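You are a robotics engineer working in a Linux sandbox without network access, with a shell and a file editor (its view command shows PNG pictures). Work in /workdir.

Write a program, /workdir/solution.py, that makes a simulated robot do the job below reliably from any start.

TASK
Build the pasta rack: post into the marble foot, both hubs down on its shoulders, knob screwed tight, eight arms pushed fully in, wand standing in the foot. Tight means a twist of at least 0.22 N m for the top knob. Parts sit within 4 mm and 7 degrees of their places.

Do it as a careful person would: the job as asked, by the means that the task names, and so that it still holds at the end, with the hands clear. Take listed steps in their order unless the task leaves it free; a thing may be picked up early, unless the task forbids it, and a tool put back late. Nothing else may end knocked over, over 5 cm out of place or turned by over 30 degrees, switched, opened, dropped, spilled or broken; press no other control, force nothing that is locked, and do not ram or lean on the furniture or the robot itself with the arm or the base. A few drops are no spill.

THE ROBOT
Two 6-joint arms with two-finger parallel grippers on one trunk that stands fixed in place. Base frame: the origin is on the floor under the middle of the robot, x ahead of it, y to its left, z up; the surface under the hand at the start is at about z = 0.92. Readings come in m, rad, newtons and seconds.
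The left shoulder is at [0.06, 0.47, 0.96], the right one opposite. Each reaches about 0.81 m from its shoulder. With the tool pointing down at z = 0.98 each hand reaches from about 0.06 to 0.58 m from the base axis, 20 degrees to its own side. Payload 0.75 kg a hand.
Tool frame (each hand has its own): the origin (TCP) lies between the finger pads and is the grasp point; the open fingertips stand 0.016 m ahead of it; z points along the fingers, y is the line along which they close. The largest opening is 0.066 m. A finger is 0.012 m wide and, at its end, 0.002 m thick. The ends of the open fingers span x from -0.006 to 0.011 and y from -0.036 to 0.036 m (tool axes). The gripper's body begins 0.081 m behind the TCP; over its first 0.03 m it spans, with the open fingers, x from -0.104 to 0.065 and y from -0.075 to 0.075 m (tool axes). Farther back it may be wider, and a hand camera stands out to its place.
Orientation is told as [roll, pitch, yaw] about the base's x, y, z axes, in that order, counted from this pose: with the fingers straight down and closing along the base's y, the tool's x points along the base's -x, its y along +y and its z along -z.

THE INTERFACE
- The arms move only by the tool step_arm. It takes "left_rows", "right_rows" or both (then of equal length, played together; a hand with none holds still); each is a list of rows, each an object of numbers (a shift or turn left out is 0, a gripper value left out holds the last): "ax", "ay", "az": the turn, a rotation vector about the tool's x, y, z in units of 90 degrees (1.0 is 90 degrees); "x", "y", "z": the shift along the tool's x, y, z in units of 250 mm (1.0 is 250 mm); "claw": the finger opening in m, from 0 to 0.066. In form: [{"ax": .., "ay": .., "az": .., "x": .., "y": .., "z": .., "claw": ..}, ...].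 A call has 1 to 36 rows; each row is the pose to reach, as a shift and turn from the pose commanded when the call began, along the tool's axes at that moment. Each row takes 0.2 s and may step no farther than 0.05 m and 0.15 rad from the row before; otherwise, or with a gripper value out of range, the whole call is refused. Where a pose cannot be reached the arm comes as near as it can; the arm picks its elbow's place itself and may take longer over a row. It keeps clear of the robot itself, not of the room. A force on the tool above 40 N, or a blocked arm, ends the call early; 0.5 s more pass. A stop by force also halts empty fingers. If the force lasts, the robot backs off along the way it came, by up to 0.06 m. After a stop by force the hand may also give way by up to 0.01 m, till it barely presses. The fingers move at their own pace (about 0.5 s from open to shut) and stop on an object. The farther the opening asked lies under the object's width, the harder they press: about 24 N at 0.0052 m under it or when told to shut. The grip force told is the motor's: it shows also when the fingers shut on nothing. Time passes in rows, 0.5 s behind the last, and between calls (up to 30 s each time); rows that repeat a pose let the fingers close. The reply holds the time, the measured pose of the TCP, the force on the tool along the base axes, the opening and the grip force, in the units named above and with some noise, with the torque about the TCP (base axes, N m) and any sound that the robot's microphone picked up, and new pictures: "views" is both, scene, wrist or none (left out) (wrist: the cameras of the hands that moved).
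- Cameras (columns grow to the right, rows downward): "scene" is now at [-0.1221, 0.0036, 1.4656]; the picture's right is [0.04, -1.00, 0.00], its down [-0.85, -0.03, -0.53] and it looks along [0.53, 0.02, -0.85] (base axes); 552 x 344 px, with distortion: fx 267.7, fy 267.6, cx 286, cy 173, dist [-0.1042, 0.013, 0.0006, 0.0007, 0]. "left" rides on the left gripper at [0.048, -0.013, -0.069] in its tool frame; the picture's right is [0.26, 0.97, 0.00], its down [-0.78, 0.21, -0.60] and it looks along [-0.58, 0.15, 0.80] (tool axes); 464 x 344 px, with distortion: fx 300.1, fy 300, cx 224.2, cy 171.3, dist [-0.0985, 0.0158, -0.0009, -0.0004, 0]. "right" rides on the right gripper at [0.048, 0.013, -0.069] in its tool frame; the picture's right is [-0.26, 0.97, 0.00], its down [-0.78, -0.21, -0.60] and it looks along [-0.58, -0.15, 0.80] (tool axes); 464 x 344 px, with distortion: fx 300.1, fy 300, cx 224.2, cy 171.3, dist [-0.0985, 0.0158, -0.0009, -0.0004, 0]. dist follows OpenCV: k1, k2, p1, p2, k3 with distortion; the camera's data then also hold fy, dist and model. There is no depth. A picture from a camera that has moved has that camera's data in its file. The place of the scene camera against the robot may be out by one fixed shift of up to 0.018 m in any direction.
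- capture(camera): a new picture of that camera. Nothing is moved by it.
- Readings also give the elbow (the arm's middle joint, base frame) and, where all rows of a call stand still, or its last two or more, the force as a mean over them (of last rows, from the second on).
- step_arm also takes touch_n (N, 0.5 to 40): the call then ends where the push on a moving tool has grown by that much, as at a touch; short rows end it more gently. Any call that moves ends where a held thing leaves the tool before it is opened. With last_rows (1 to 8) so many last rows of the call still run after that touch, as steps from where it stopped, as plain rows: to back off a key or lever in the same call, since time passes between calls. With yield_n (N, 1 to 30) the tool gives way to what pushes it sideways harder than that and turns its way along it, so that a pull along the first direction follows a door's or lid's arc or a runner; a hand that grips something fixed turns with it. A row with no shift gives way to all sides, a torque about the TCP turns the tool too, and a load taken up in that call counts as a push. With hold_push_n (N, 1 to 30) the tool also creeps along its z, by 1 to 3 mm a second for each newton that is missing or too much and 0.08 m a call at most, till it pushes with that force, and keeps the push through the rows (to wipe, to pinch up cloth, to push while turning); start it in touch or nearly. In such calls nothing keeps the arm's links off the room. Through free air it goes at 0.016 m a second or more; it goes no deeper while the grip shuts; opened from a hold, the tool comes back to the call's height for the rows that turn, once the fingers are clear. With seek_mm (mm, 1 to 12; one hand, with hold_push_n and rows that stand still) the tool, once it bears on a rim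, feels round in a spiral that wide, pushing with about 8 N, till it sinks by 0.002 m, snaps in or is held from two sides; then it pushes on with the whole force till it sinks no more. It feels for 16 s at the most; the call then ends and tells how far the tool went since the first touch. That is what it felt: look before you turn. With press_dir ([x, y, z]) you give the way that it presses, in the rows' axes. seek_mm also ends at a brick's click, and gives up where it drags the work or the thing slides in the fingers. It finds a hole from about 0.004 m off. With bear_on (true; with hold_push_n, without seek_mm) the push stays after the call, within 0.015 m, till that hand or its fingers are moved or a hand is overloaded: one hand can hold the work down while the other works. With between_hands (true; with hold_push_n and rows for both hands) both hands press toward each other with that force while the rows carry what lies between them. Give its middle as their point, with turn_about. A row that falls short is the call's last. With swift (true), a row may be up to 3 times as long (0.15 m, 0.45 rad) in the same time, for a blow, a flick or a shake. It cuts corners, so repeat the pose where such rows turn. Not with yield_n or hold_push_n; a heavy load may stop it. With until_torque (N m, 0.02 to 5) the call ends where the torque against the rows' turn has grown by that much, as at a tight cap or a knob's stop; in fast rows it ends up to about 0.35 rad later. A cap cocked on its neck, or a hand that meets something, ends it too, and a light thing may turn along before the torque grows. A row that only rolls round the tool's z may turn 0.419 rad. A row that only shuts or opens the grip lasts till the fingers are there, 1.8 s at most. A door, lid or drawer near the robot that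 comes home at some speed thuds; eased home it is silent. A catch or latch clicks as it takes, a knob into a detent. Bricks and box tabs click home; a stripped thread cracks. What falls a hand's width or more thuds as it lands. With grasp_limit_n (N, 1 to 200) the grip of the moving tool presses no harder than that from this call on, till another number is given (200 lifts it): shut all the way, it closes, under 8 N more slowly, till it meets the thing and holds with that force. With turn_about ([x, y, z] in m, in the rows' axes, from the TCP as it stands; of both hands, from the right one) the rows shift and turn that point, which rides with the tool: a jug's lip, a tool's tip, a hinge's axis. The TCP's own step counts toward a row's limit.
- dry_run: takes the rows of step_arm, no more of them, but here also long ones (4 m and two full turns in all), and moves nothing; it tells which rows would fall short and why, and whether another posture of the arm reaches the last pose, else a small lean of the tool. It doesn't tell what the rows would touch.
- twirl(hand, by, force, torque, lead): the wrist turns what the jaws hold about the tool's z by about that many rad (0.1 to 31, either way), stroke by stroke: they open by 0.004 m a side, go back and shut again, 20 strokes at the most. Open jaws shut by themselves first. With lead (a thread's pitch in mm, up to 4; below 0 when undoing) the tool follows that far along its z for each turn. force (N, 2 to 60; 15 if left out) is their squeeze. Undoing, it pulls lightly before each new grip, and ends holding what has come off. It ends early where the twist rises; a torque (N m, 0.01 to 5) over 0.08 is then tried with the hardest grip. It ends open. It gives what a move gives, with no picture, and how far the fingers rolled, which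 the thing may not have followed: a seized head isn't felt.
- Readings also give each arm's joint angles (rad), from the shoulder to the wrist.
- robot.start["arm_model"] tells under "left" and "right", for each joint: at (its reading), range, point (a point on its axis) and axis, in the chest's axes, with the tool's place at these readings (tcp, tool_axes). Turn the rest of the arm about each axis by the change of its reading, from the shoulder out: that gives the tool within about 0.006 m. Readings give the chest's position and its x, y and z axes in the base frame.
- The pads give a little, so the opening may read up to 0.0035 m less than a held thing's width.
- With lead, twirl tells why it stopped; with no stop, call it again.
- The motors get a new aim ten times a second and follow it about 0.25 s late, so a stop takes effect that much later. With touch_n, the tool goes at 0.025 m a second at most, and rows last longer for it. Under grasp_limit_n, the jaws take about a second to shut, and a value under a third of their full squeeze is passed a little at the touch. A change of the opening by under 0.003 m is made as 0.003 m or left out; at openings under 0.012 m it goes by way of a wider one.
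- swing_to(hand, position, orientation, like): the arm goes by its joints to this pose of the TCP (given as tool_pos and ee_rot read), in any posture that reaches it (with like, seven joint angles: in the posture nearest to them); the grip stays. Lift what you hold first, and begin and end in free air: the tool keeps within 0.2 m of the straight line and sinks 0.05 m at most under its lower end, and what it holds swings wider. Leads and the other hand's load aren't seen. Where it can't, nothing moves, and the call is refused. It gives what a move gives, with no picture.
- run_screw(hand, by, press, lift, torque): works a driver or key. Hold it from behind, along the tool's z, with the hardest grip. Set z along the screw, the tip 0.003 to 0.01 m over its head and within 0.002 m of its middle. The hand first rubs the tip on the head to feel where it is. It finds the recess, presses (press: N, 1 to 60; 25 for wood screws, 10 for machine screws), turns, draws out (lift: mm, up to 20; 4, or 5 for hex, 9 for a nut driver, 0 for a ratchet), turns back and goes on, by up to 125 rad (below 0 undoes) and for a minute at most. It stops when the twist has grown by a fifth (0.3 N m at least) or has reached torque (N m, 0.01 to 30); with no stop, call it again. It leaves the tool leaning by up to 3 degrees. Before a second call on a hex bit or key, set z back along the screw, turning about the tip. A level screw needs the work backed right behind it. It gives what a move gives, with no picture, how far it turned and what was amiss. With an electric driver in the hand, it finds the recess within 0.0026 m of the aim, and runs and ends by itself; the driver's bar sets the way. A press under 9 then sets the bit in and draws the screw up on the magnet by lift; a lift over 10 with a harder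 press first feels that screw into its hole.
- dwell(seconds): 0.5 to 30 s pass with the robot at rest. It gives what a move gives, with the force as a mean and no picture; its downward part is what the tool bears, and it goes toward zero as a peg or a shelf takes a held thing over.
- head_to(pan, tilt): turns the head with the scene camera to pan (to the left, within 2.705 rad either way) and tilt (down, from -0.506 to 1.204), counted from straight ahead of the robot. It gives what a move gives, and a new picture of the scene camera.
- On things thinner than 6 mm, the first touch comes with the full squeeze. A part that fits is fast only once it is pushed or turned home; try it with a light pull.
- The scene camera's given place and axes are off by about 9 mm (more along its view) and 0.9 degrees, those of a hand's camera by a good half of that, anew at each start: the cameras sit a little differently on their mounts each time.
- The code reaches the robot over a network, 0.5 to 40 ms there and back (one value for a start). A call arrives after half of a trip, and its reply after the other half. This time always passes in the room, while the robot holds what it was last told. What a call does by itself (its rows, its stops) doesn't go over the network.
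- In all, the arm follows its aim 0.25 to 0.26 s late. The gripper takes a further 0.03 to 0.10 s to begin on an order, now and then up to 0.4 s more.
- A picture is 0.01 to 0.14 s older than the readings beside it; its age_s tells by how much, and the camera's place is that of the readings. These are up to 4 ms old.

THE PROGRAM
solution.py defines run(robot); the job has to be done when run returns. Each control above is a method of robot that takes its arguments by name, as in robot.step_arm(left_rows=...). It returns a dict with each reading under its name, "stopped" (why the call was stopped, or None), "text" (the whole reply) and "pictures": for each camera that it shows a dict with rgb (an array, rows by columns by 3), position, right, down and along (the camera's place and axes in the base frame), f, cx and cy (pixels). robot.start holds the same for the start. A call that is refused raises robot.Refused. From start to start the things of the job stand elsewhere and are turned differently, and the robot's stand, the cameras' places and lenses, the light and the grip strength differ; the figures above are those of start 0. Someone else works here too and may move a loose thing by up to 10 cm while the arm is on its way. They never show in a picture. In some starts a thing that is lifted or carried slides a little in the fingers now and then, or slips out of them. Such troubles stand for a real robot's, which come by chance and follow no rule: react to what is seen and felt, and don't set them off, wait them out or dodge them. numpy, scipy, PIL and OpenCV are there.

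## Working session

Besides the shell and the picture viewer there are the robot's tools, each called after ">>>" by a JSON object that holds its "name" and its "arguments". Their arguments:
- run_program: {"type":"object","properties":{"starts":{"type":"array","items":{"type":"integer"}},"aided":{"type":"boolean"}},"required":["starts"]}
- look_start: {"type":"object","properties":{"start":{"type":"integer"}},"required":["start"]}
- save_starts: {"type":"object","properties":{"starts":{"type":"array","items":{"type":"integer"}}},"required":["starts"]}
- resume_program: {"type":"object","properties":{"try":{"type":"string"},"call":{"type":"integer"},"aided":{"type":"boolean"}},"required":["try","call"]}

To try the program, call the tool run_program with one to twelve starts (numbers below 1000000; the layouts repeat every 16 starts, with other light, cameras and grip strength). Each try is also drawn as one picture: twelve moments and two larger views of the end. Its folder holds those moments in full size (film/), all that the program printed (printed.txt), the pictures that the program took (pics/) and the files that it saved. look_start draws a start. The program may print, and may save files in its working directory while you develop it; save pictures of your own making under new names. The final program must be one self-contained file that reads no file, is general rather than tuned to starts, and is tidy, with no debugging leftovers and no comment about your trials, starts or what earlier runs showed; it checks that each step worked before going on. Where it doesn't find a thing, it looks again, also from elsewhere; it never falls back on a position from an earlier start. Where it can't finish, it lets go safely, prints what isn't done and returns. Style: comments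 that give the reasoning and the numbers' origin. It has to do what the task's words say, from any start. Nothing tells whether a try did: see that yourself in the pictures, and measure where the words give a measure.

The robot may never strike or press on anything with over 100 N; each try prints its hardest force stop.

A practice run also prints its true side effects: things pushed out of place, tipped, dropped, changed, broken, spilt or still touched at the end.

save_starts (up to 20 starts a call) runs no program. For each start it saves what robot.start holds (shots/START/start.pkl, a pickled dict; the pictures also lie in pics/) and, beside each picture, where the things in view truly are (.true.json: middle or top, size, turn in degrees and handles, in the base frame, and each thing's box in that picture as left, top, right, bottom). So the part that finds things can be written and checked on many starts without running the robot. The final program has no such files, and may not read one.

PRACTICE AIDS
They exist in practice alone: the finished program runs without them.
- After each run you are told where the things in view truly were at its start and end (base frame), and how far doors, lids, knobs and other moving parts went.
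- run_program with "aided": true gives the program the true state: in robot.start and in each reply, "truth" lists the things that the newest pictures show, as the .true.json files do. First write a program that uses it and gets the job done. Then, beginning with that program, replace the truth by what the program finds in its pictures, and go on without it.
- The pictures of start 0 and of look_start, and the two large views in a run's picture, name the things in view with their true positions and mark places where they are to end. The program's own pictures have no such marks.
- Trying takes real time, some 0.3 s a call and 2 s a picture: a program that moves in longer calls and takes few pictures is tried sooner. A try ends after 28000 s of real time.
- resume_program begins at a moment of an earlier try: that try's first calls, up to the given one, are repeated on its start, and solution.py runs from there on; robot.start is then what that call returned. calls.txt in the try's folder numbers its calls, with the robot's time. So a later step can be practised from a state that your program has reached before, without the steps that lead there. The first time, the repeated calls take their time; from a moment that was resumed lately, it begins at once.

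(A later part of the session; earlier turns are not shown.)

```bash
cd /workdir; cat src/l_job.py; cat tmp/dev.py tmp/full.py; cat build.py
```

```text
# ---------------------------------------------------------------------------------------------
# The job. What is to do next is read off the parts' state, so a setback only undoes its own step.
# ---------------------------------------------------------------------------------------------

class Job:
    TRIES = 10      # for each step
    # A rod is led straight by fingers that close round it to 13 mm; the farther out and the more level, the better.
    COMB = grips(13, 32, [((0, 0, z), 5, carry(turn('z', t * DEG), slanted(a)), turn('z', t * DEG)[:3, 1], (55 - z) / 60 + abs(t) / 100)
                          for z in (5, 30, 55) for a in range(-135, 136, 15) for t in (0, 30, -30, 50, -50)])

    def __init__(self, robot):
        self.hands = Hands(robot)
        self.kit, self.eyes, self.motion, self.arms = self.hands.kit, self.hands.eyes, self.hands.motion, self.hands.arms
        self.calibrated, self.failures = set(), Counter()
        # A ValueError comes of numbers that make no sense, such as a pose out of reach.
        self.troubles = (Stuck, robot.Refused, ValueError)

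    def todo(self):
        """The parts that aren't home yet, each with its seat, in the task's order."""
        kit = self.kit
        # The rods lie on the right, and a hand has to get at them from above: so the ones nearest
        # to the rack are taken first, and the holes on that side are filled last. A rod that has
        # fallen may lie across others and goes before them, unless it gives trouble.
        holes = [hole for hole in kit.holes if not any(rod.seat is hole for rod in kit.rods)]
        if kit.dark.seat:
            holes.sort(key=lambda hole: -(hole.parent.pose() @ hole.local)[:3, 2] @ (0.7, 0.7, 0))
        rods = sorted((rod for rod in kit.rods if not rod.home),
                      key=lambda rod: (not rod.seat, rod.parent not in self.arms, self.failures[rod] // 3, rod.parent is kit.rest))
        pairs = [(part, kit.seats[part]) for part in (kit.post, kit.pale, kit.dark, kit.knob)]
        pairs += [(rod, rod.seat or holes.pop(0)) for rod in rods] + [(kit.wand, kit.seats[kit.wand])]
        return [(part, seat) for part, seat in pairs if not part.home]

    def build(self):
        setbacks = Counter()
        while max(setbacks.values(), default=0) < self.TRIES:
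            step, part = len(self.todo()), None
            self.hands.whim = min(0.15 * setbacks[step], 0.5)
            try:
                self.loosen_up()
                if setbacks[step] == self.TRIES // 2:
                    self.unload()       # a new grip changes every posture that follows
                self.get_ready()
                if not step:
                    return self.inspect()
                part, seat = self.todo()[0]
                self.fit(part, seat)
            except self.troubles as trouble:
                print(f'Setback: {trouble}.')
                setbacks[step] += 1
                self.failures[part] += 1
                if isinstance(trouble, Lost):
                    self.doubt(trouble.thing)

    # ----- getting ready, from any state that a setback may have left -----

    def loosen_up(self):
        """Notice what has slipped out, and take the fingers off what they aren't to hold."""
        hands = self.hands
        hands.kept_free = []
        for arm in self.arms:
            for part in hands.held(arm):
                if not hands.holds(arm):
                    part.drop()
            if not hands.held(arm):
                self.motion.fingers(arm, max(arm.claw, arm.opening))
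                hands.back_off(arm, 0.012)

    def unload(self):
        for part in self.kit.parts:
            if part.parent in self.arms:
                self.hands.put_down(part)

    def get_ready(self):
        hands = self.hands
        if not self.eyes.head.known:
            # Pan 0 and tilt 0.72 show all of the table that the arms reach.
            self.motion.take(hands.robot.head_to(pan=0.0, tilt=0.72))
            self.eyes.place_head(self.motion.reply['pictures']['scene'])
        for arm in self.arms:
            if arm not in self.calibrated:
                self.search([self.kit.foot])
                self.calibrate(arm)
        # The loose parts are up to 38 mm high; none is left when the wand is to be watched from low down.
        hands.headroom = 0.042 if len(self.todo()) > 1 else 0.0
        self.search(self.kit.parts)

    def doubt(self, thing):
        """A thing wasn't seen. One that is held or belongs to the rack has only shifted; another is searched for."""
        if thing.parent in self.arms or thing.seat or (thing is self.kit.foot and self.kit.post.seat):
            for member in thing.joined():
                member.loosen(3)
        else:
            thing.sought = True

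    def search(self, needed):
        """Find those of these parts that are missing, first with the head's camera, then with the hands'."""
        if not any(part.missing for part in needed):
            return
        self.go_home()
        strays = [part for part in needed if part.sought and part.known and part.grips]
        glimpsed = self.scan(self.eyes.capture(self.eyes.head), strays)
        # From that far it can't be told how a fallen part lies, only where the hands should look.
        for part in strays:
            part.sought = True
        views = self.hand_views([part.centre() for part in strays] * 2)
        while any(part.missing for part in needed) and (view := next(views, None)):
            self.scan(view, needed)
        for part in strays:
            part.sought &= not (part.seat or part in glimpsed)
        if any(part.missing for part in needed):
            raise Stuck('not found: ' + ', '.join(part.name for part in needed if part.missing))

    def scan(self, view, fallen):
        """Search one view for all that is sought. Gives what was found."""
        found = []
        for part in self.kit.parts:
            if part.sought and find(self.eyes, view, part, part in fallen):
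                found.append(part)
                for rod in self.kit.rods[::-1]:
                    if rod.parent is part:
                        self.eyes.measure(view, rod)
        return found

    def hand_views(self, first):
        """Views from above of these points, and then of all the table."""
        hands = self.hands
        grid = [(x, way * y, TABLE) for x, y in ((0.35, 0.1), (0.5, 0.1), (0.35, 0.35), (0.52, 0.35), (0.35, 0.55)) for way in (1, -1)]
        for point in np.array(first + grid):
            arm = self.arm_at(point)
            postures = self.high_viewpoints(arm, point)
            if len(postures) and not hands.held(arm):
                steepness = -(arm.pose(postures) @ arm.lens())[:, 2, 2]
                hands.go(arm, postures[(steepness + 0.1 * hands.random.normal(size=len(postures))).argmax()], WIDE_OPEN)
                yield self.eyes.capture(arm)

    def arm_at(self, point):
        return self.arms[int(point[1] < 0)]

    def high_viewpoints(self, arm, point):
        """An arm that isn't calibrated yet may be 30 mm off, so these keep well clear."""
        postures = self.hands.viewpoints(arm, point, (0.26, 0.32), 200)
        return postures[self.hands.space(arm, WIDE_OPEN).gaps(postures) > 0.035] if len(postures) else postures

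    def calibrate(self, arm):
        """Learn an arm's errors by looking at the foot, and at parts on its own side, in five
        unlike postures. If the foot isn't met, a wrong fit has come before: all is taken back."""
        hands, foot = self.hands, self.kit.foot
        near = sorted((part for part in self.kit.parts if not part.missing and part.stuff),
                      key=lambda part: norm(part.centre() - arm.shoulder[:3, 3]))
        take_back, past = self.eyes.remember(), [arm.q]
        for target in (foot, foot, near[min(2, len(near) - 1)], foot, near[0]):
            postures = self.high_viewpoints(arm, target.centre())
            if not len(postures):
                continue
            unlike = np.argsort(np.min([abs(postures - q) @ SWEEP for q in past], 0))
            hands.go(arm, postures[unlike[int(0.7 * len(unlike)) * (len(past) > 1)]], WIDE_OPEN)
            past.append(arm.q)
            if not self.eyes.look(arm, [target], 0) and target is foot:
                take_back()
                raise Lost(foot)
        hands.go(arm, HOME, shoo=False)
        self.calibrated.add(arm)

    # ----- the steps -----

    def fit(self, part, seat):
        if part.seat is None:
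            fitting = Fitting(self.hands, part, seat, self.hands.fetch(part, seat))
            fitting.stage()
            fitting.insert(seat.gates)
        if not self.sits(part):
            self.push_again(part)
            if not self.sits(part):
                raise Stuck(f'the {part.name} stands proud of its seat')
        if part is self.kit.knob:
            self.tighten()
        part.home = True

    def tighten(self):
        kit = self.kit
        twist = Screwing(self.hands).tighten()
        # The twist turns post and hubs as far as their square holes let them, and maybe the foot.
        for turned in (kit.foot, kit.post, kit.pale, kit.dark):
            turned.loosen(3)
        kit.knob.lodge(kit.knob.seat, -THREAD * MM, 2 * MM)
        if not self.sits(kit.knob, -THREAD * MM):
            raise Stuck('the knob is firm, but not down on the hub')
        print(f'The knob held against {twist:.2f} N m.')

    def push_again(self, part):
        """Grip a part that stands proud of its seat, and push it on."""
        seat, choice = part.seat, max(self.hands.picks(part, level=False), key=lambda choice: choice.score, default=None)
        if not choice:
            raise Stuck(f'neither hand can get at the {part.name}')
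        self.hands.take(part, choice)
        fitting = Fitting(self.hands, part, seat, choice._replace(tool=choice.arm.pose()))
        fitting.insert([gate for gate in seat.gates if gate < fitting.height() + 3 * MM])

    def sits(self, part, height=0.0):
        """Look whether a part is down to this height in its seat, well within the task's 4 mm and 7 degrees."""
        seat, arm = part.seat, self.arm_at(part.centre())
        for eye, where, doubt in ((arm, part.offset()[2], 2 * MM), (self.hands.other(arm), seat.gates[0] / 2, seat.gates[0] / 2)):
            part.lodge(seat, where, doubt)
            if part in self.hands.watch(eye, part, seat.parent, part.centre(), 0.7 * MM):
                return part.offset()[2] < height + 2.5 * MM and norm(part.offset()[3:5]) < 6 * DEG
        part.lodge(seat, height, 2 * MM)
        part.sought = True
        raise Stuck(f'the {part.name} is not in its seat')

    def inspect(self):
        """Each push has jolted the rods that were in before, so see that all are still in place.

        A rod has 3.3 degrees of play in its hole. It hangs down by that, which puts its middle
        3.4 mm low; to stay within the task's 4 mm, it must not point sideways as well."""
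        for rod in sorted(self.kit.rods, key=lambda rod: wrap(heading(rod.pose()[:3, 2]) - np.pi)):
            for _ in range(3):
                if not self.sits(rod):
                    raise Stuck(f'the {rod.name} has come out a little')
                rod.home = True
                if abs(rod.offset()[1]) < 1.4 * MM:
                    break
                self.straighten(rod)

    def straighten(self, rod):
        """A rod swings sideways at the lightest touch, so the rack and the other rods feel nothing of this."""
        def straight():
            return twisted(rod.parent.pose() @ rod.seat.local, rod.offset() * [1, 0, 1, 0, 1, 0])
        hands, choices = self.hands, []
        for arm in self.arms:
            space = hands.space(arm, self.COMB.opening, (), touched=[rod], alone=True)
            choices += hands.choices(arm, self.COMB, straight() @ self.COMB.poses, lambda T: [(T @ BACK, space), (T, space)]).values()
        if not choices:
            return
        choice = max(choices, key=lambda choice: choice.score)
        arm = choice.arm
        hands.approach(rod, choice)
        arm.claw = arm.opening = self.COMB.opening
        goal = straight() @ self.COMB.poses[choice.grip]
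        self.motion.glide(arm, goal, 0.006, hold=1)
        self.motion.settle(arm, goal)
        for width in (0.022, 0.017, self.COMB.width):
            self.motion.fingers(arm, width, 2)
        hands.let_go(arm)

    def go_home(self):
        for arm in self.arms:
            self.hands.go(arm, HOME, None if self.hands.held(arm) else WIDE_OPEN)

    def finish(self):
        """Put down what is still held, get the hands clear, and tell what isn't done."""
        for step in (self.loosen_up, self.unload, self.go_home):
            try:
                step()
            except self.troubles as trouble:
                print(f'Setback: {trouble}.')
        for part, _ in self.todo():
            print(f'Not done: the {part.name}.')


def run(robot):
    job = Job(robot)
    job.build()
    job.finish()
DEBUG=None
import pickle, json, time, os, sys
np.set_printoptions(suppress=True, linewidth=190, precision=2)
CAL0 = {'left': ([0.5,-0.26,-0.02,-1.85,-3.1,-5.98], [-10.6,-2.65,0.1,0.53,0.31,0], [-1.9,0.4,-4.1,0.25,-0.7,-0.27]),
        'right': ([-1.57,0.02,0.21,4.73,-0.16,3.17], [0.6,-3.0,-1.1,0.32,-0.09,0], [0.8,0.5,0.4,0,0,0.09])}
U6 = np.array([MM]*3+[DEG]*3)
def known_cal(arm):
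    o,b,m = CAL0[arm.name]; B = arm.belief
    B.fade(arm.offsets,0,np.eye(6)*(0.1*DEG)**2); B.fade(arm.base,0,np.diag(spread(0.5,0.05)**2)); B.fade(arm.mount,0,np.diag(spread(0.3,0.05)**2))
    B.mean[arm.offsets]=np.array(o)*DEG; B.mean[arm.base]=np.array(b)*U6; B.mean[arm.mount]=np.array(m)*U6
def true_pose(t):
    c=np.array(t['centre']); y=t['yaw']*DEG; n=t['name']
    if n=='rack post': return pose([c[0],c[1],0.933])@turn('z',y)@turn('y',np.pi/2)@pose((0,0,-0.164))
    if n=='rack arm': return pose([c[0],c[1],0.9405])@turn('z',y)@turn('y',np.pi/2)
    if n=='red wand': return pose([c[0],c[1],0.9405])@turn('z',y+np.pi/2)@turn('y',np.pi/2)
    if n=='notched rest': return pose([c[0],c[1],0.92])@turn('z',y+np.pi/2)
    if 'hub' in n: return pose([c[0],c[1],0.935])@turn('z',y)
    return pose([c[0],c[1],0.92])@turn('z',y)
class Spy:
    """Counts calls and logs replies."""
    def __init__(s,robot,n=0): s.r=robot; s.start=robot.start; s.Refused=robot.Refused; s.n=n; s.pics=0; s.truth=[]; s.clock=robot.start['clock']
    def __getattr__(s,k):
        if k in('r','log','n'): raise AttributeError(k)
        f=getattr(s.r,k)
        def g(**kw):
            r=f(**kw); s.n+=1; s.pics+=k=='capture'; s.clock=r.get('clock',s.clock)
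            if r.get('truth'):
                s.truth=r['truth']['things'] if isinstance(r['truth'],dict) else r['truth']
                if k in('capture','head_to'):
                    with open('truth.jsonl','a') as f_: f_.write(json.dumps([s.n,[[t.get(k_) for k_ in('name','centre','yaw','tilt')] for t in s.truth]])+'\n')
            if r.get('stopped') or 'ound' in r['text'] and 'round' not in r['text']: log(s,'REPLY '+r['text'][:300].replace('\n',' | '))
            return r
        return g
def draw(E,view,things,sc=2,crop=None):
    im=cv2.resize(view.raw[...,::-1],None,fx=sc,fy=sc,interpolation=cv2.INTER_CUBIC)
    view.pose, view.solids = E.viewpoint(view.eye)[0], E.solids(view.eye)
    for th in things:
        if th.missing: continue
        _,uv,n,_=view.marks(th.shape,inverse(view.pose)@th.pose(),view.screens(th),th is not getattr(view.eye,'fingers',None))
        if not len(uv): continue
        off,g,_=view.edges(uv,n,2)
        for p,a,o,s in zip(uv,n,off,g):
            t=np.array([-a[1],a[0]]); A,B=[np.round((((p+e*t*1.0)+.5)*sc-.5)*16).astype(int) for e in(-1,1)]
            cv2.line(im,tuple(map(int,A)),tuple(map(int,B)),(0,255,0) if abs(o)<.7 and s>4 else (255,0,255),1,cv2.LINE_AA,4)
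    return im
def tile(ims,out,cols):
    h=max(i.shape[0] for i in ims); w=max(i.shape[1] for i in ims); ims=[np.pad(i,((0,h-i.shape[0]),(0,w-i.shape[1]),(0,0))) for i in ims]
    ims+=[ims[0]*0]*(-len(ims)%cols); cv2.imwrite(out,np.vstack([np.hstack(ims[i:i+cols]) for i in range(0,len(ims),cols)]))
def shapes():
    return {'marble foot':foot_shape(),'rack post':post_shape(),'pale hub':hub_shape(21),'dark hub':hub_shape(14.2),'rack arm':rod_shape(),'red wand':wand_shape(),'top knob':knob_shape(),'notched rest':rest_shape()}
def truth_things(start=0):
    return json.load(open(f'/workdir/shots/{start}/pics/000_scene.true.json'))['things']
TRUE={'foot':'marble foot','post':'rack post','knob':'top knob','wand':'red wand','pale hub':'pale hub','dark hub':'dark hub','rest':'notched rest'}
def true_of(part,things):
    c=[true_pose(t) for t in things if t['name']==TRUE.get(part.name,'rack arm')]
    if not c: return None
    return min(c,key=lambda T:norm(carry(T,part.middle)-part.centre())) if part.known else c[0]
def world(H, things, knocks=1):
    K=H.kit
    for p in K.parts:
        if p.parent is None: p.lay(true_of(p,things),knocks)
    return K
def save_state(J,tag):
    H=J.hands; objs=H.arms+H.things; ix=lambda p: None if p is None else objs.index(p); seats=[None]+list(H.kit.seats.values())+H.kit.holes
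    st=dict(mean=H.belief.mean,cov=H.belief.cov,n=H.robot.n,things=[(t.name,ix(t.parent),t.anchor,t.play,[s is t.seat for s in seats].index(True),t.home,t.sought) for t in H.things],head=(H.eyes.head.anchor,H.eyes.head.play),
      arms=[{k:getattr(a,k) for k in('aim','claw','opening','held_width')} for a in H.arms],edges=[H.motion.edges[a] for a in H.arms],ways=[H.motion.ways[a] for a in H.arms],lenses=H.eyes.lenses,
      headroom=H.headroom,cal=[a in J.calibrated for a in H.arms],rng=H.random.bit_generator.state,q=[a.q for a in H.arms],width=[a.width for a in H.arms])
    pickle.dump(st,open(f'state_{tag}.pkl','wb'))
def load_state(J,path,offline=False):
    H=J.hands; st=pickle.load(open(path,'rb')); objs=H.arms+H.things; seats=[None]+list(H.kit.seats.values())+H.kit.holes
    H.belief.mean,H.belief.cov=st['mean'],st['cov']; H.robot.n=st['n']; H.eyes.lenses=st['lenses']; H.headroom=st['headroom']; H.random.bit_generator.state=st['rng']
    for t,(n,p,a,pl,s,h,*so) in zip(H.things,st['things']):
        assert t.name==n; t.sought=so[0] if so else a is None; t.parent,t.anchor,t.play,t.seat,t.home=(None if p is None else objs[p]),a,pl,seats[s],h
    H.eyes.head.sought=False; H.eyes.head.anchor,H.eyes.head.play=st['head']; J.calibrated={a for a,c in zip(H.arms,st['cal']) if c}
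    for a,d,e,w in zip(H.arms,st['arms'],st['edges'],st['ways']): a.__dict__.update(d); H.motion.edges[a]=e; H.motion.ways[a]=w
    if offline:
        for a,q,w in zip(H.arms,st['q'],st['width']): a.q,a.width=q,w; a.fingers.shape=fingers_shape(w)
def record_looks(H,sc=2):
    """Draws every look with the fitted edges."""
    E=H.eyes
    def capture(eye):
        E.view=Eyes.capture(E,eye); return E.view
    E.capture=capture
    def look(eye,wanted=(),*a,**k):
        r=Eyes.look(E,eye,wanted,*a,**k); im=draw(E,E.view,list(H.things)+([eye.fingers] if eye is not E.head else []),sc)
        cv2.putText(im,f"{H.robot.n} {eye.name} {[t.name for t in r]}/{len(wanted)}",(4,18),0,.6,(0,255,255),2); cv2.imwrite(f'look_{H.robot.n:04d}.jpg',im,[1,80]); return r
    E.look=look
def mmdeg(t): return np.round(t/U6,1)
def short(x):
    if isinstance(x,(Thing,Arm)): return x.name
    if isinstance(x,Choice): return f'<{x.arm.name} w{x.grips.width*1e3:.0f} g{x.grip} s{x.score:.1f}>' if x.grips else '<>'
    if isinstance(x,Seat): return f'@{x.parent.name}:{heading((x.parent.pose()@x.local)[:3,2])/DEG:.0f}' if x.parent.known else '@?'
    if isinstance(x,(list,set,tuple)): return '['+' '.join(map(short,x))+']' if len(x)<9 else '[..]'
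    if isinstance(x,(float,np.floating)): return f'{x*1e3:.1f}m' if abs(x)<0.13 else f'{x:.2f}'
    if isinstance(x,np.ndarray): return str(np.round(x,2)) if x.size<7 else '..'
    if isinstance(x,View): return 'view:'+x.eye.name
    return str(x) if isinstance(x,(int,bool,str,np.bool_,type(None))) else ''
LOG=[]; DEPTH=[0]; T0=time.time()
def log(R,s):
    line=f"{R.n:4d} {R.clock:5.0f}s {time.process_time():4.0f}c "+'  '*DEPTH[0]+s
    with open('trace.txt','a') as f: f.write(line+'\n')
def trace(R,cls,name,note=None,enter=True):
    f=getattr(cls,name) if cls else globals()[name]
    def g(*a,**k):
        args=' '.join(filter(None,map(short,a[1:])))
        if enter: log(R,f'{name} {args}')
        DEPTH[0]+=1
        try: r=f(*a,**k)
        except Stuck as e:
            DEPTH[0]-=1; log(R,f'{name} !! {e}'); raise
        DEPTH[0]-=1
        if note or not enter: log(R,f'{name}{"" if enter else " "+args} -> {short(r)} {note(*a) if note else ""}')
        return r
    setattr(cls,name,g) if cls else globals().__setitem__(name,g)
def instrument(R,J,pictures=True):
    H=J.hands
    if pictures: record_looks(H,1.5)
    of=Job.fit
    def fit(s,part,seat):
        save_state(s,f'{R.n:04d}'); return of(s,part,seat)
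    Job.fit=fit
    err=lambda F,*a: f'err {mmdeg(F.error())} F{np.round(F.arm.force)}'
    oi=Job.inspect
    def inspect(s):
        save_state(s,f'{R.n:04d}'); return oi(s)
    Job.inspect=inspect
    for n in('fit','calibrate','tighten','push_again','inspect','finish','straighten'): trace(R,Job,n)
    trace(R,Job,'sits',lambda s,p,*a: f'{mmdeg(p.offset())}',False)
    for n in('take','hand_over','put_down'): trace(R,Hands,n)
    ob=Hands.back_off
    def back_off(s,arm,room):
        n=R.n; g=s.space(arm).gaps(arm.q)[0]; ob(s,arm,room)
        if R.n!=n: log(R,f'backed off {arm.name} gap {g*1e3:.0f}')
    Hands.back_off=back_off
    trace(R,Hands,'grasp',lambda s,a,p,c: f'w{a.width*1e3:.1f} f{a.grip:.0f}',False)
    trace(R,Hands,'fetch',None,False); trace(R,Hands,'watch',lambda s,a,t,o,p,*x: f'{s.eyes.doubt(s.eyes.doubt_between(t,o,p))*1e3:.2f}',False)
    of_=find
    def find_(e,v,p,fallen=False):
        r=of_(e,v,p,fallen); log(R,f'find {v.eye.name} {p.name} {fallen} -> {r} '+(f'{np.round(p.centre(),3)} z{np.round(p.pose()[:3,2],2)}'+vs_truth(R,p) if r else ''))
        if fallen: cv2.imwrite(f'look_{R.n:04d}.jpg',draw(e,v,e.things,1.5),[1,80])
        return r
    globals()['find']=find_
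    trace(R,Eyes,'look',lambda *a: LASTFIT.pop() if LASTFIT else '',False)
    for n in('stage','enter','push_home'): trace(R,Fitting,n,err)
    for n in('creep','line_up','height_in_picture'): trace(R,Fitting,n,err,False)
    trace(R,Screwing,'stroke',lambda s,*a: f'n{len(s.angles)} {s.arm.name}',False)
    om,ol=Eyes.match,Eyes.look; fits=[]
    def match(s,view,thing,knocks=0,guessed=None):
        r=om(s,view,thing,knocks,guessed)
        if r[0]: fits.append((thing,f'{thing.name}{"*"+str(knocks) if knocks else ""}:{r[0].quality:.2f}/{r[0].count}/{r[0].surprise:.0f}'))
        return r
    def look(s,eye,wanted=(),*a,**k):
        fits.clear(); r=ol(s,eye,wanted,*a,**k); log(R,'     '+' '.join(x for t,x in fits if t in wanted or t.name=='fingers')+''.join(vs_truth(R,t) for t in wanted)); return r
    Eyes.match,Eyes.look=match,look
    oe=Eyes.learn; olo=Thing.loosen; ome=Eyes.measure
    def measure(s,view,thing,knocks=0,guessed=None):
        ks=[]; Thing.loosen=lambda t,k:(ks.append(k),olo(t,k))
        try: r=ome(s,view,thing,knocks,guessed)
        finally: Thing.loosen=olo
        if ks and ks[0] and not guessed: fits.append((thing if knocks else view.eye.fingers,f'K{ks[0]}({thing.name})'))
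        return r
    Eyes.measure=measure
LASTFIT=[]
def vs_truth(R,part):
    c=[np.array(t['centre']) for t in R.truth if 'centre' in t and t.get('name')==TRUE.get(part.name,'rack arm')]
    if not c or not part.known: return ''
    at=carry(part.pose(),part.middle+(0.0175*UP if part.name=='foot' else 0)); d=min((at-x for x in c),key=norm)
    return f' | {part.name} off {np.round(d/MM).astype(int)}'
def dev_run(robot,state=None,main=None):
    R=Spy(robot); J=Job(R)
    if state: load_state(J,state)
    instrument(R,J)
    class T(ValueError): pass
    ob=J.build
    def prn(*a):
        import traceback; e=sys.exc_info()[1]
        if e is not None and not isinstance(e,Stuck): log(R,'ODD '+traceback.format_exc())
        log(R,'PRINT '+' '.join(map(str,a))); __builtins__['print'](*[str(x)[:110] for x in a]) if isinstance(__builtins__,dict) else __builtins__.print(*[str(x)[:110] for x in a])
    globals()['print']=prn
    try:
        if main: main(R,J)
        else: J.build(); J.finish()
    except Exception as e:
        import traceback; log(R,'CRASH '+traceback.format_exc()); print('CRASH',repr(e)[:150])
    finally:
        print(f'calls {R.n} pictures {R.pics} sim {R.clock:.0f}s cpu {time.process_time():.0f}s wall {time.time()-T0:.0f}s')
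def run(robot):
    dev_run(robot)
"""python3 build.py [dev_main]  -> solution.py (dev: imports the library, runs tmp/<dev_main>.py)"""
import sys,glob
src='\n\n'.join(open(f).read().rstrip('\n')+'\n' for f in sorted(glob.glob('/workdir/src/*.py')))
open('/workdir/tmp/lib.py','w').write(src)
if len(sys.argv)>1:
    if sys.argv[1]=='final': open('/workdir/solution.py','w').write(src)
    else: open('/workdir/solution.py','w').write(src+'\n\n'+open('/workdir/tmp/dev.py').read()+'\n\n'+open(f'/workdir/tmp/{sys.argv[1]}.py').read())
```

```bash
cd /workdir; cat tmp/v1.py tmp/w1.py tmp/ed.py tmp/tl.py tmp/fin.py tmp/st.py; ls runs | tail -30; ls runs/023_start9 | head -30
```

```text
exec(open('/workdir/tmp/off.py').read())
import glob
from PIL import Image
def pics_of(run):
    calls=[l.split() for l in open(run+'/calls.txt')]
    ns=[int(c[0]) for c in calls if c[-1] in('capture','head_to')]
    fs=sorted(f for f in glob.glob(run+'/pics/*.png') if '/000_' not in f); fs.sort(key=lambda f:int(os.path.basename(f).split('_')[0]))
    assert len(ns)==len(fs),(len(ns),len(fs))
    return dict(zip(ns,fs))
def picture(f):
    p=json.load(open(f[:-4]+'.json')); p['rgb']=np.array(Image.open(f).convert('RGB')); return p
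def cases(run):
    P=pics_of(run); st0=pickle.load(open('/workdir/shots/0/start.pkl','rb'))
    for sp in sorted(glob.glob(run+'/state_*.pkl')):
        n=int(sp[-8:-4]); n-=2*(n not in P)
        if n not in P or 'scene' in P[n]: continue
        R=Replay(st0); R.n=0; J=Job(R); load_state(J,sp,True)
        eye=J.arms['right' in P[n]]
        yield n,J,eye,picture(P[n])
if __name__=='__main__':
  for s in range(1,13):
    run=f'/workdir/runs/022_start{s}'; out={}
    for n,J,eye,pic in cases(run):
        E=J.eyes
        for gam in (1,1.6,2.2):
            v=E.camera(eye,pic)
            lin=255*(pic['rgb']/255.)**gam
            v.image=cv2.GaussianBlur(lin.astype(np.float32),(0,0),0.6)
            for th in J.kit.parts:
                if not th.known or not len(th.shape.points) or not E.worth_it(eye,th): continue
                T=inverse(v.pose)@th.pose(); _,uv,nn,mv=v.marks(th.shape,T,v.screens(th))
                if len(uv)<12: continue
                off,g=v.edges(uv,nn,2.5)
                gr=cv2.GaussianBlur(pic['rgb'].astype(np.float32),(0,0),0.6).mean(2)
                a,b=[cv2.remap(gr,(uv+k*3*nn)[None].astype(np.float32),None,cv2.INTER_LINEAR)[0] for k in(-1,1)]
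                ok=(abs(a-b)>40)&(abs(off)<2.2)
                out.setdefault((eye.name,gam),[]).extend((off*np.sign(a-b))[ok])
    print(s,' '.join(f'{k[0][0]}{k[1]}:{np.median(v):+.2f}±{1.48*np.median(abs(v-np.median(v))):.2f}' for k,v in sorted(out.items())))
exec(open('/workdir/tmp/v1.py').read().split("if __name__")[0])
for run in sorted(glob.glob('/workdir/runs/023_start*')):
    acc={}
    for n,J,eye,pic in cases(run):
        E=J.eyes; v=E.camera(eye,pic)
        for th in J.kit.rods+[J.kit.wand]:
            if not th.seat or not E.worth_it(eye,th): continue
            T=inverse(v.pose)@th.pose(); P,uv,nn,mv=v.marks(th.shape,T,v.screens(th))
            k=(abs(P[:,2])<0.05)
            if k.sum()<10: continue
            P,uv,nn,mv=P[k],uv[k],nn[k],mv[k]
            out=np.sign(((uv-v.project(carry(T,P*[0,0,1])))*nn).sum(1)); nn=nn*out[:,None]; mv=mv*out[:,None]
            off,g,cl=v.edges(uv,nn,3)
            ok=(cl>0.7)&(g>10)
            if min((ok&(out>0)).sum(),(ok&(out<0)).sum())<4: continue
            gr=v.image.mean(2); a,b=[cv2.remap(gr,(uv+s*3*nn)[None].astype(np.float32),None,cv2.INTER_LINEAR)[0] for s in(1,-1)]
            sw=(np.median(off[ok&(out>0)])+np.median(off[ok&(out<0)]))/2
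            acc.setdefault((eye.name[0],th.name[:3]),[]).append((sw,np.mean(np.log((a+8)/(b+8))[ok]),T[2,3]))
    print(run[-7:],' | '.join(f'{k[0]} {k[1]} n{len(x)} sw {np.median(np.array(x)[:,0]):+.2f} c{np.median(np.array(x)[:,1]):+.1f} d{np.median(np.array(x)[:,2]):.2f}' for k,x in sorted(acc.items())))
def sub(p,*pairs):
    p='/workdir/'+p; s=open(p).read()
    for a,b in pairs:
        assert a in s,(p,a); s=s.replace(a,b)
    open(p,'w').write(s)
def between(p,a,b,new):
    p='/workdir/'+p; s=open(p).read(); i=s.index(a); j=len(s) if b is None else s.index(b,i)
    open(p,'w').write(s[:i]+new+s[j:])
import sys,cv2,numpy as np
# tl.py out cols scale run:call ...
out,cols,sc=sys.argv[1],int(sys.argv[2]),float(sys.argv[3]); ims=[]
for a in sys.argv[4:]:
    r,c=a.split(':'); im=cv2.imread(f'/workdir/runs/{r}/look_{int(c):04d}.jpg')
    if im is None: print('missing',a); continue
    ims.append(cv2.resize(im,(int(696*sc),int(696*sc*im.shape[0]/im.shape[1])),interpolation=cv2.INTER_AREA))
h=max(i.shape[0] for i in ims); ims=[np.pad(i,((0,h-i.shape[0]),(0,0),(0,0))) for i in ims]
ims+=[ims[0]*0]*(-len(ims)%cols); cv2.imwrite(out,np.vstack([np.hstack(ims[i:i+cols]) for i in range(0,len(ims),cols)]))
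import json,sys,glob,re,numpy as np
for f in sorted(glob.glob(f'/workdir/runs/{sys.argv[1]}_start*/truth.jsonl'),key=lambda f:int(re.search(r'start(\d+)',f)[1])):
    n,ts=json.loads(open(f).read().splitlines()[-1])
    hubs=[t for t in ts if 'hub' in t[0]]; out=[]
    for t in ts:
        if t[0]=='rack arm' and t[1][2]>1.1 and hubs:
            h=min(hubs,key=lambda h:abs(h[1][2]-t[1][2])); d=(np.array(t[1])-h[1])*1e3
            a=(np.degrees(np.arctan2(d[1],d[0]))-h[2]+45)%90-45
            out.append(f'{h[0][0]}{np.hypot(*d[:2]):.0f}/{np.radians(a)*82.5:+.1f}/{d[2]:.0f}/y{(t[2]-h[2]+45)%90-45:+.0f}')
    print(re.search(r'start(\d+)',f)[1],[h[3] for h in hubs],' '.join(sorted(out)))
import sys,re,glob,collections
tag=sys.argv[1]
for f in sorted(glob.glob(f'runs/{tag}_start*/trace.txt'),key=lambda f:int(re.search(r'start(\d+)',f)[1])):
    L=open(f).read().splitlines(); cur=None; out=[]; n=0; ent=0
    for l in L:
        m=re.match(r'\s*\d+\s+\d+s\s+\d+c fit (\S+( hub| \d)?) @',l)
        if m: cur=m[1]
        if re.search(r'c\s+enter \d',l): n=0
        if re.search(r'creep \S+ 2.5m',l): n+=1
        if re.search(r'c\s+enter (->|!!)',l):
            ent+=1
            if n>1: out.append(f'{cur}x{n}')
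    T='\n'.join(L)
    print(re.search(r'start(\d+)',f)[1],'enters',ent,'retries',out,'looks',len(re.findall(r' look ',T)),'k3',len(re.findall(r'\*3:',T)),'k9',len(re.findall(r'\*9:',T)),'handovers',len(re.findall(r'c\s+hand_over \w',T)),'takes',len(re.findall(r'c\s+take \w',T)), L[-1][:18])
021_start4
021_start5
021_start6
021_start7
021_start8
021_start9
022_start1
022_start10
022_start11
022_start12
022_start2
022_start3
022_start4
022_start5
022_start6
022_start7
022_start8
022_start9
023_start10
023_start12
023_start13
023_start14
023_start15
023_start16
023_start2
023_start33
023_start35
023_start37
023_start39
023_start9
calls.txt
film
film.png
look_0010.jpg
look_0012.jpg
look_0015.jpg
look_0017.jpg
look_0020.jpg
look_0023.jpg
look_0025.jpg
look_0027.jpg
look_0030.jpg
look_0032.jpg
look_0038.jpg
look_0048.jpg
look_0051.jpg
look_0053.jpg
look_0061.jpg
look_0068.jpg
look_0073.jpg
look_0075.jpg
look_0081.jpg
look_0083.jpg
look_0094.jpg
look_0103.jpg
look_0106.jpg
look_0118.jpg
look_0120.jpg
look_0126.jpg
look_0138.jpg
```

```bash
cd /workdir; cat tmp/mock.py tmp/m1.py; grep -n "wand" runs/023_start9/trace.txt | tail -70 | cut -c1-190
```

```text
"""Kinematic mock: perfect robot, perfect eyes. Checks the planner."""
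import sys; sys.path.insert(0,'/workdir/tmp')
exec(open('/workdir/tmp/lib.py').read()); exec(open('/workdir/tmp/dev.py').read())
class MockRobot:
    Refused=KeyError
    def __init__(s,start): s.start=pickle.load(open(f'/workdir/shots/{start}/start.pkl','rb'))
def mock(start,seed=0):
    J=Job(MockRobot(start%16)); H=J.hands; M=H.motion; H.rows=0
    rnd=np.random.default_rng(seed+start)
    for a in H.arms:
        known_cal(a); H.belief.mean[a.offsets]=rnd.normal(size=6)*np.array([1,.5,.5,3,3,3.5])*DEG
    def setw(a,wd):
        a.width=wd
        a.fingers.shape=fingers_shape(wd)
    def follow(arm,path,hold=0,**kw):
        arm.q=np.array(path[-1]); arm.aim=arm.q; H.rows+=len(path)+hold+2.5
        if arm.claw>0: setw(arm,arm.claw)
    M.follow=follow
    def fingers(arm,width,rows=3,**kw):
        arm.claw=width; H.rows+=5
        if width>0: setw(arm,width)
    M.fingers=fingers
    og=H.grasp
    def grasp(arm,part,choice):
        setw(arm,choice.grips.width-1.5*MM); og(arm,part,choice)
    H.grasp=grasp
    H.eyes.look=lambda eye,wanted=(),knocks=0: list(wanted)
    H.glance=lambda: None
    H.eyes.doubt=lambda rows: 0
    for a in H.arms: a.q=HOME.copy(); a.aim=a.q
    return J
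exec(open('/workdir/tmp/mock.py').read())
for st in map(int,sys.argv[1:]):
    J=mock(st); H=J.hands; K=world(H,truth_things(st%16)); H.headroom=0.042
    if st>=16: K.foot.lay(K.foot.pose()@turn('z',np.random.default_rng(st).uniform(0,7)),1)
    print('\n',st,'foot',K.foot.pose()[:2,3],round(heading(K.foot.pose()[:3,0])/DEG))
    n=[0]; oh=H.hand_over
    def ho(*a): n[0]+=1; oh(*a)
    H.hand_over=ho
    while J.todo():
        part,seat=J.todo()[0]; t=time.time(); n[0]=0
        try:
            c=H.fetch(part,seat); F=Fitting(H,part,seat,c); F.stage(); F.line_up(0); nv=len(H.viewpoints(F.eye,carry(F.base(),seat.mouth),(0.14,0.26))); part.lodge(seat,0,1e-4); H.let_go(F.arm); H.kept_free=[]; J.loosen_up(); J.sits(part); part.home=True
            print(f'{part.name[:4] if "rod" not in part.name else short(seat)[1]+short(seat).split(":")[1]}:{c.arm.name[0]}{n[0]} {c.score:.1f}{" v%d"%nv if nv<15 else ""}',end=' | ',flush=True)
            if part is K.knob: S=Screwing(H); print('arc',S.arm.name[0],len(S.angles),end=' | ')
        except Stuck as e:
            print(f'{part.name} {short(seat)}: FAIL {e}',end=' | '); part.lodge(seat,0,1e-4); part.home=True; H.kept_free=[]
            for a in H.arms: a.q=HOME.copy(); a.aim=a.q; H.motion.fingers(a,WIDE_OPEN)
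    oa=H.approach; out=[]
    def ap(p,c): out.append(f'{c.arm.name[0]}{c.grip//2//19}:{c.score:.1f}'); oa(p,c)
    H.approach=ap
    for rod in K.rods:
        try: J.sits(rod); n0=len(out); J.straighten(rod); out+=['none']*(len(out)==n0)
        except Stuck as e: out.append(f'FAIL {e}')
    J.go_home(); print('comb',*out,'time',round(H.rows*0.2))
649:1230  2143s  163c       look left [wand foot] 3 -> [wand foot] 
650:1230  2143s  163c            fingers:0.86/66/0 wand:0.64/41/5 wand*3:0.65/40/5 foot:0.74/76/10 foot*3:0.76/75/1 | wand off [ 8  1 -1] | foot off [ 8 -1  0]
651:1232  2148s  163c       look left [wand foot] 3 -> [wand foot] 
652:1232  2148s  163c            fingers:0.95/66/0 wand:0.59/23/2 wand*3:0.63/23/0 foot:0.79/46/1 | wand off [ 8  0 -1] | foot off [ 8 -1  0]
653:1234  2152s  164c       look left [wand foot] 3 -> [wand foot] 
654:1234  2152s  164c            fingers:0.91/66/1 wand:0.51/38/5 wand*3:0.61/38/1 K1(wand) foot:0.95/34/2 | wand off [ 9  1 -2] | foot off [ 7 -1  0]
655:1234  2152s  164c     watch left wand foot [0.35 0.02 0.96] 0.7m -> [foot wand] 1.67
660:1255  2180s  165c       look left [wand foot] 3 -> [wand foot] 
661:1255  2180s  165c            fingers:0.89/66/1 wand:0.74/37/4 wand*3:0.74/37/2 foot:0.75/82/2 | wand off [ 8  0 -1] | foot off [8 0 0]
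662:1257  2185s  166c       look left [wand foot] 3 -> [wand foot] 
663:1257  2185s  166c            fingers:0.85/66/0 wand:0.39/40/7 wand*3:0.68/41/3 K1(wand) foot:0.79/42/1 | wand off [8 1 0] | foot off [8 0 0]
664:1259  2193s  167c       look left [wand foot] 3 -> [wand foot] 
665:1259  2193s  167c            fingers:0.79/66/0 wand:0.73/30/24 wand*3:0.76/30/2 K1(wand) foot:0.78/58/1 | wand off [8 0 0] | foot off [8 0 0]
666:1262  2203s  168c       look left [wand foot] 3 -> [wand foot] 
667:1262  2203s  168c            fingers:0.78/66/0 wand:0.52/31/7 wand*3:0.57/33/3 K4(wand) foot:0.95/17/0 | wand off [ 8  0 -4] | foot off [8 0 0]
668:1265  2215s  169c       look left [wand foot] 3 -> [wand foot] 
669:1265  2215s  169c            fingers:0.81/66/0 wand:0.49/34/10 wand*3:0.72/46/5 K4(wand) foot:0.71/76/1 foot*3:0.74/73/1 | wand off [8 1 3] | foot off [8 0 0]
670:1265  2215s  169c     watch left wand foot [0.35 0.03 0.96] 0.7m -> [foot wand] 2.55
675:1278  2237s  170c       look left [wand foot] 3 -> [wand foot] 
676:1278  2237s  170c            fingers:0.84/66/0 wand:0.63/23/4 wand*3:0.66/23/2 foot:0.85/43/0 | wand off [9 1 3] | foot off [ 8 -1  0]
677:1280  2243s  171c       look left [wand foot] 3 -> [foot] 
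678:1280  2243s  171c            fingers:0.87/66/0 wand:0.35/23/5 wand*3:0.49/22/1 foot:0.69/68/2 foot*3:0.70/68/1 | wand off [9 2 3] | foot off [ 8 -1  0]
679:1282  2248s  173c       look left [wand foot] 9 -> [wand foot] 
680:1282  2248s  173c            fingers:0.80/66/0 wand:0.31/34/6 wand*3:0.64/34/3 wand*9:0.66/34/2 K2(wand) foot:0.83/53/0 | wand off [7 2 3] | foot off [ 8 -1  0]
681:1284  2254s  173c       look left [wand foot] 3 -> [wand foot] 
682:1284  2254s  173c            fingers:0.92/66/0 wand:0.27/44/2 wand*3:0.64/47/1 K1(wand) foot:0.81/66/6 | wand off [8 2 2] | foot off [8 0 0]
683:1286  2258s  174c       look left [wand foot] 3 -> [wand foot] 
684:1286  2258s  174c            fingers:0.79/66/0 wand:0.37/35/5 wand*3:0.66/36/2 K1(wand) foot:0.80/63/1 | wand off [8 2 2] | foot off [8 0 0]
685:1286  2258s  174c     watch left wand foot [0.35 0.03 0.96] 0.7m -> [foot wand] 1.84
690:1308  2283s  176c       look left [wand foot] 3 -> [wand foot] 
691:1308  2283s  176c            fingers:0.74/66/0 wand:0.64/46/1 wand*3:0.64/46/0 foot:0.77/65/1 | wand off [8 2 2] | foot off [8 0 0]
692:1310  2290s  177c       look left [wand foot] 3 -> [wand foot] 
693:1310  2290s  177c            fingers:0.86/66/0 wand:0.45/24/18 wand*3:0.66/24/2 K2(wand) foot:0.68/40/1 foot*3:0.71/40/0 | wand off [8 2 4] | foot off [8 0 0]
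694:1312  2297s  178c       look left [wand foot] 3 -> [wand foot] 
695:1312  2297s  178c            fingers:0.73/66/0 wand:0.69/45/25 wand*3:0.73/46/1 K1(wand) foot:0.79/73/3 | wand off [8 2 3] | foot off [8 0 0]
696:1314  2303s  179c       look left [wand foot] 3 -> [wand foot] 
697:1314  2303s  179c            fingers:0.78/66/0 wand:0.64/34/16 wand*3:0.70/32/1 K1(wand) foot:0.81/45/4 | wand off [8 1 2] | foot off [8 0 0]
698:1317  2313s  181c       look left [wand foot] 3 -> [wand foot] 
699:1317  2313s  181c            fingers:0.76/66/0 wand:0.58/44/21 wand*3:0.65/42/5 K2(wand) foot:0.71/70/0 foot*3:0.72/70/0 | wand off [8 1 3] | foot off [8 0 0]
700:1317  2313s  181c     watch left wand foot [0.36 0.03 0.96] 0.7m -> [foot wand] 1.73
704:1330  2327s  181c   enter !! the wand does not go in
705:1331  2328s  181c fit !! the wand does not go in
706:1331  2328s  181c PRINT Setback: the wand does not go in.
707:1332  2329s  181c fit wand @foot:162
708:1332  2329s  181c   fetch wand @foot:162 -> <right w8 g0 s2.8> 
710:1337  2340s  183c       look left [wand foot] 3 -> [wand foot] 
711:1337  2340s  183c            fingers:0.84/66/1 wand:0.63/38/4 wand*3:0.64/39/3 foot:0.74/56/0 foot*3:0.75/56/1 | wand off [8 0 3] | foot off [8 0 0]
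712:1339  2348s  184c       look left [wand foot] 3 -> [wand foot] 
713:1339  2348s  184c            fingers:0.85/66/0 wand:0.63/36/3 wand*3:0.74/37/5 K2(wand) foot:0.80/78/0 | wand off [ 8  0 -2] | foot off [8 0 0]
714:1341  2353s  186c       look left [wand foot] 3 -> [wand foot] 
715:1341  2353s  186c            fingers:0.82/66/0 wand:0.64/45/26 wand*3:0.67/45/3 K2(wand) foot:0.39/53/3 foot*3:0.74/47/10 K2(foot) | wand off [10  0  0] | foot off [10 -1  0]
716:1344  2363s  187c       look left [wand foot] 3 -> [wand foot] 
717:1344  2363s  187c            fingers:0.89/66/0 wand:0.58/21/14 wand*3:0.73/23/2 K2(wand) foot:0.68/74/2 foot*3:0.68/75/2 | wand off [8 0 3] | foot off [10 -2  0]
718:1346  2371s  188c       look left [wand foot] 3 -> [wand foot] 
719:1346  2371s  188c            fingers:0.89/66/0 wand:0.68/44/5 wand*3:0.70/42/2 foot:0.80/57/3 | wand off [9 0 1] | foot off [ 9 -1  0]
720:1346  2371s  188c     watch left wand foot [0.35 0.03 0.97] 0.9m -> [foot wand] 1.62
724:1352  2382s  190c       look left [wand foot] 3 -> [wand foot] 
725:1352  2382s  190c            fingers:0.84/66/1 wand:0.63/31/4 wand*3:0.65/36/8 foot:0.77/59/2 | wand off [9 0 1] | foot off [ 9 -1  0]
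726:1352  2382s  190c     watch left wand foot [0.36 0.03 0.96] 0.7m -> [foot wand] 1.49
729:1361  2391s  191c       look left [foot wand] -> [foot wand] 
730:1361  2391s  191c            fingers:0.79/66/1 foot:0.75/58/5 foot*3:0.74/58/0 wand:0.66/27/2 wand*3:0.67/27/1 | foot off [ 9 -1  0] | wand off [ 9 -1  0]
735:1369  2399s  192c       look left [foot wand] -> [foot wand] 
736:1369  2399s  192c            fingers:0.82/66/1 foot:0.71/53/6 foot*3:0.72/53/0 wand:0.66/35/1 wand*3:0.67/35/0 | foot off [ 9 -1  0] | wand off [9 0 0]
739:1374  2409s  192c       look left [wand foot] 3 -> [wand foot] 
740:1374  2409s  192c            fingers:0.91/66/1 wand:0.76/39/3 foot:0.84/24/1 | wand off [9 0 2] | foot off [ 9 -1  0]
741:1376  2418s  194c       look left [wand foot] 3 -> [wand foot] 
742:1376  2418s  194c            fingers:0.92/66/0 wand:0.89/30/4 foot:0.70/72/4 foot*3:0.71/72/0 | wand off [9 0 2] | foot off [ 9 -1  0]
743:1376  2418s  194c     watch left wand foot [0.36 0.03 1.01] 0.7m -> [foot wand] 1.19
744:1376  2418s  194c   sits wand -> True [-0.2  1.2  2.  -0.8 -0.1  0. ]
935:1598  2869s  269c            fingers:0.88/66/0 rod 4:0.77/32/3 pale hub:0.67/28/4 pale hub*3:0.71/28/0 K1(wand) | rod 4 off [9 2 1] | pale hub off [ 7 -1  0]
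```

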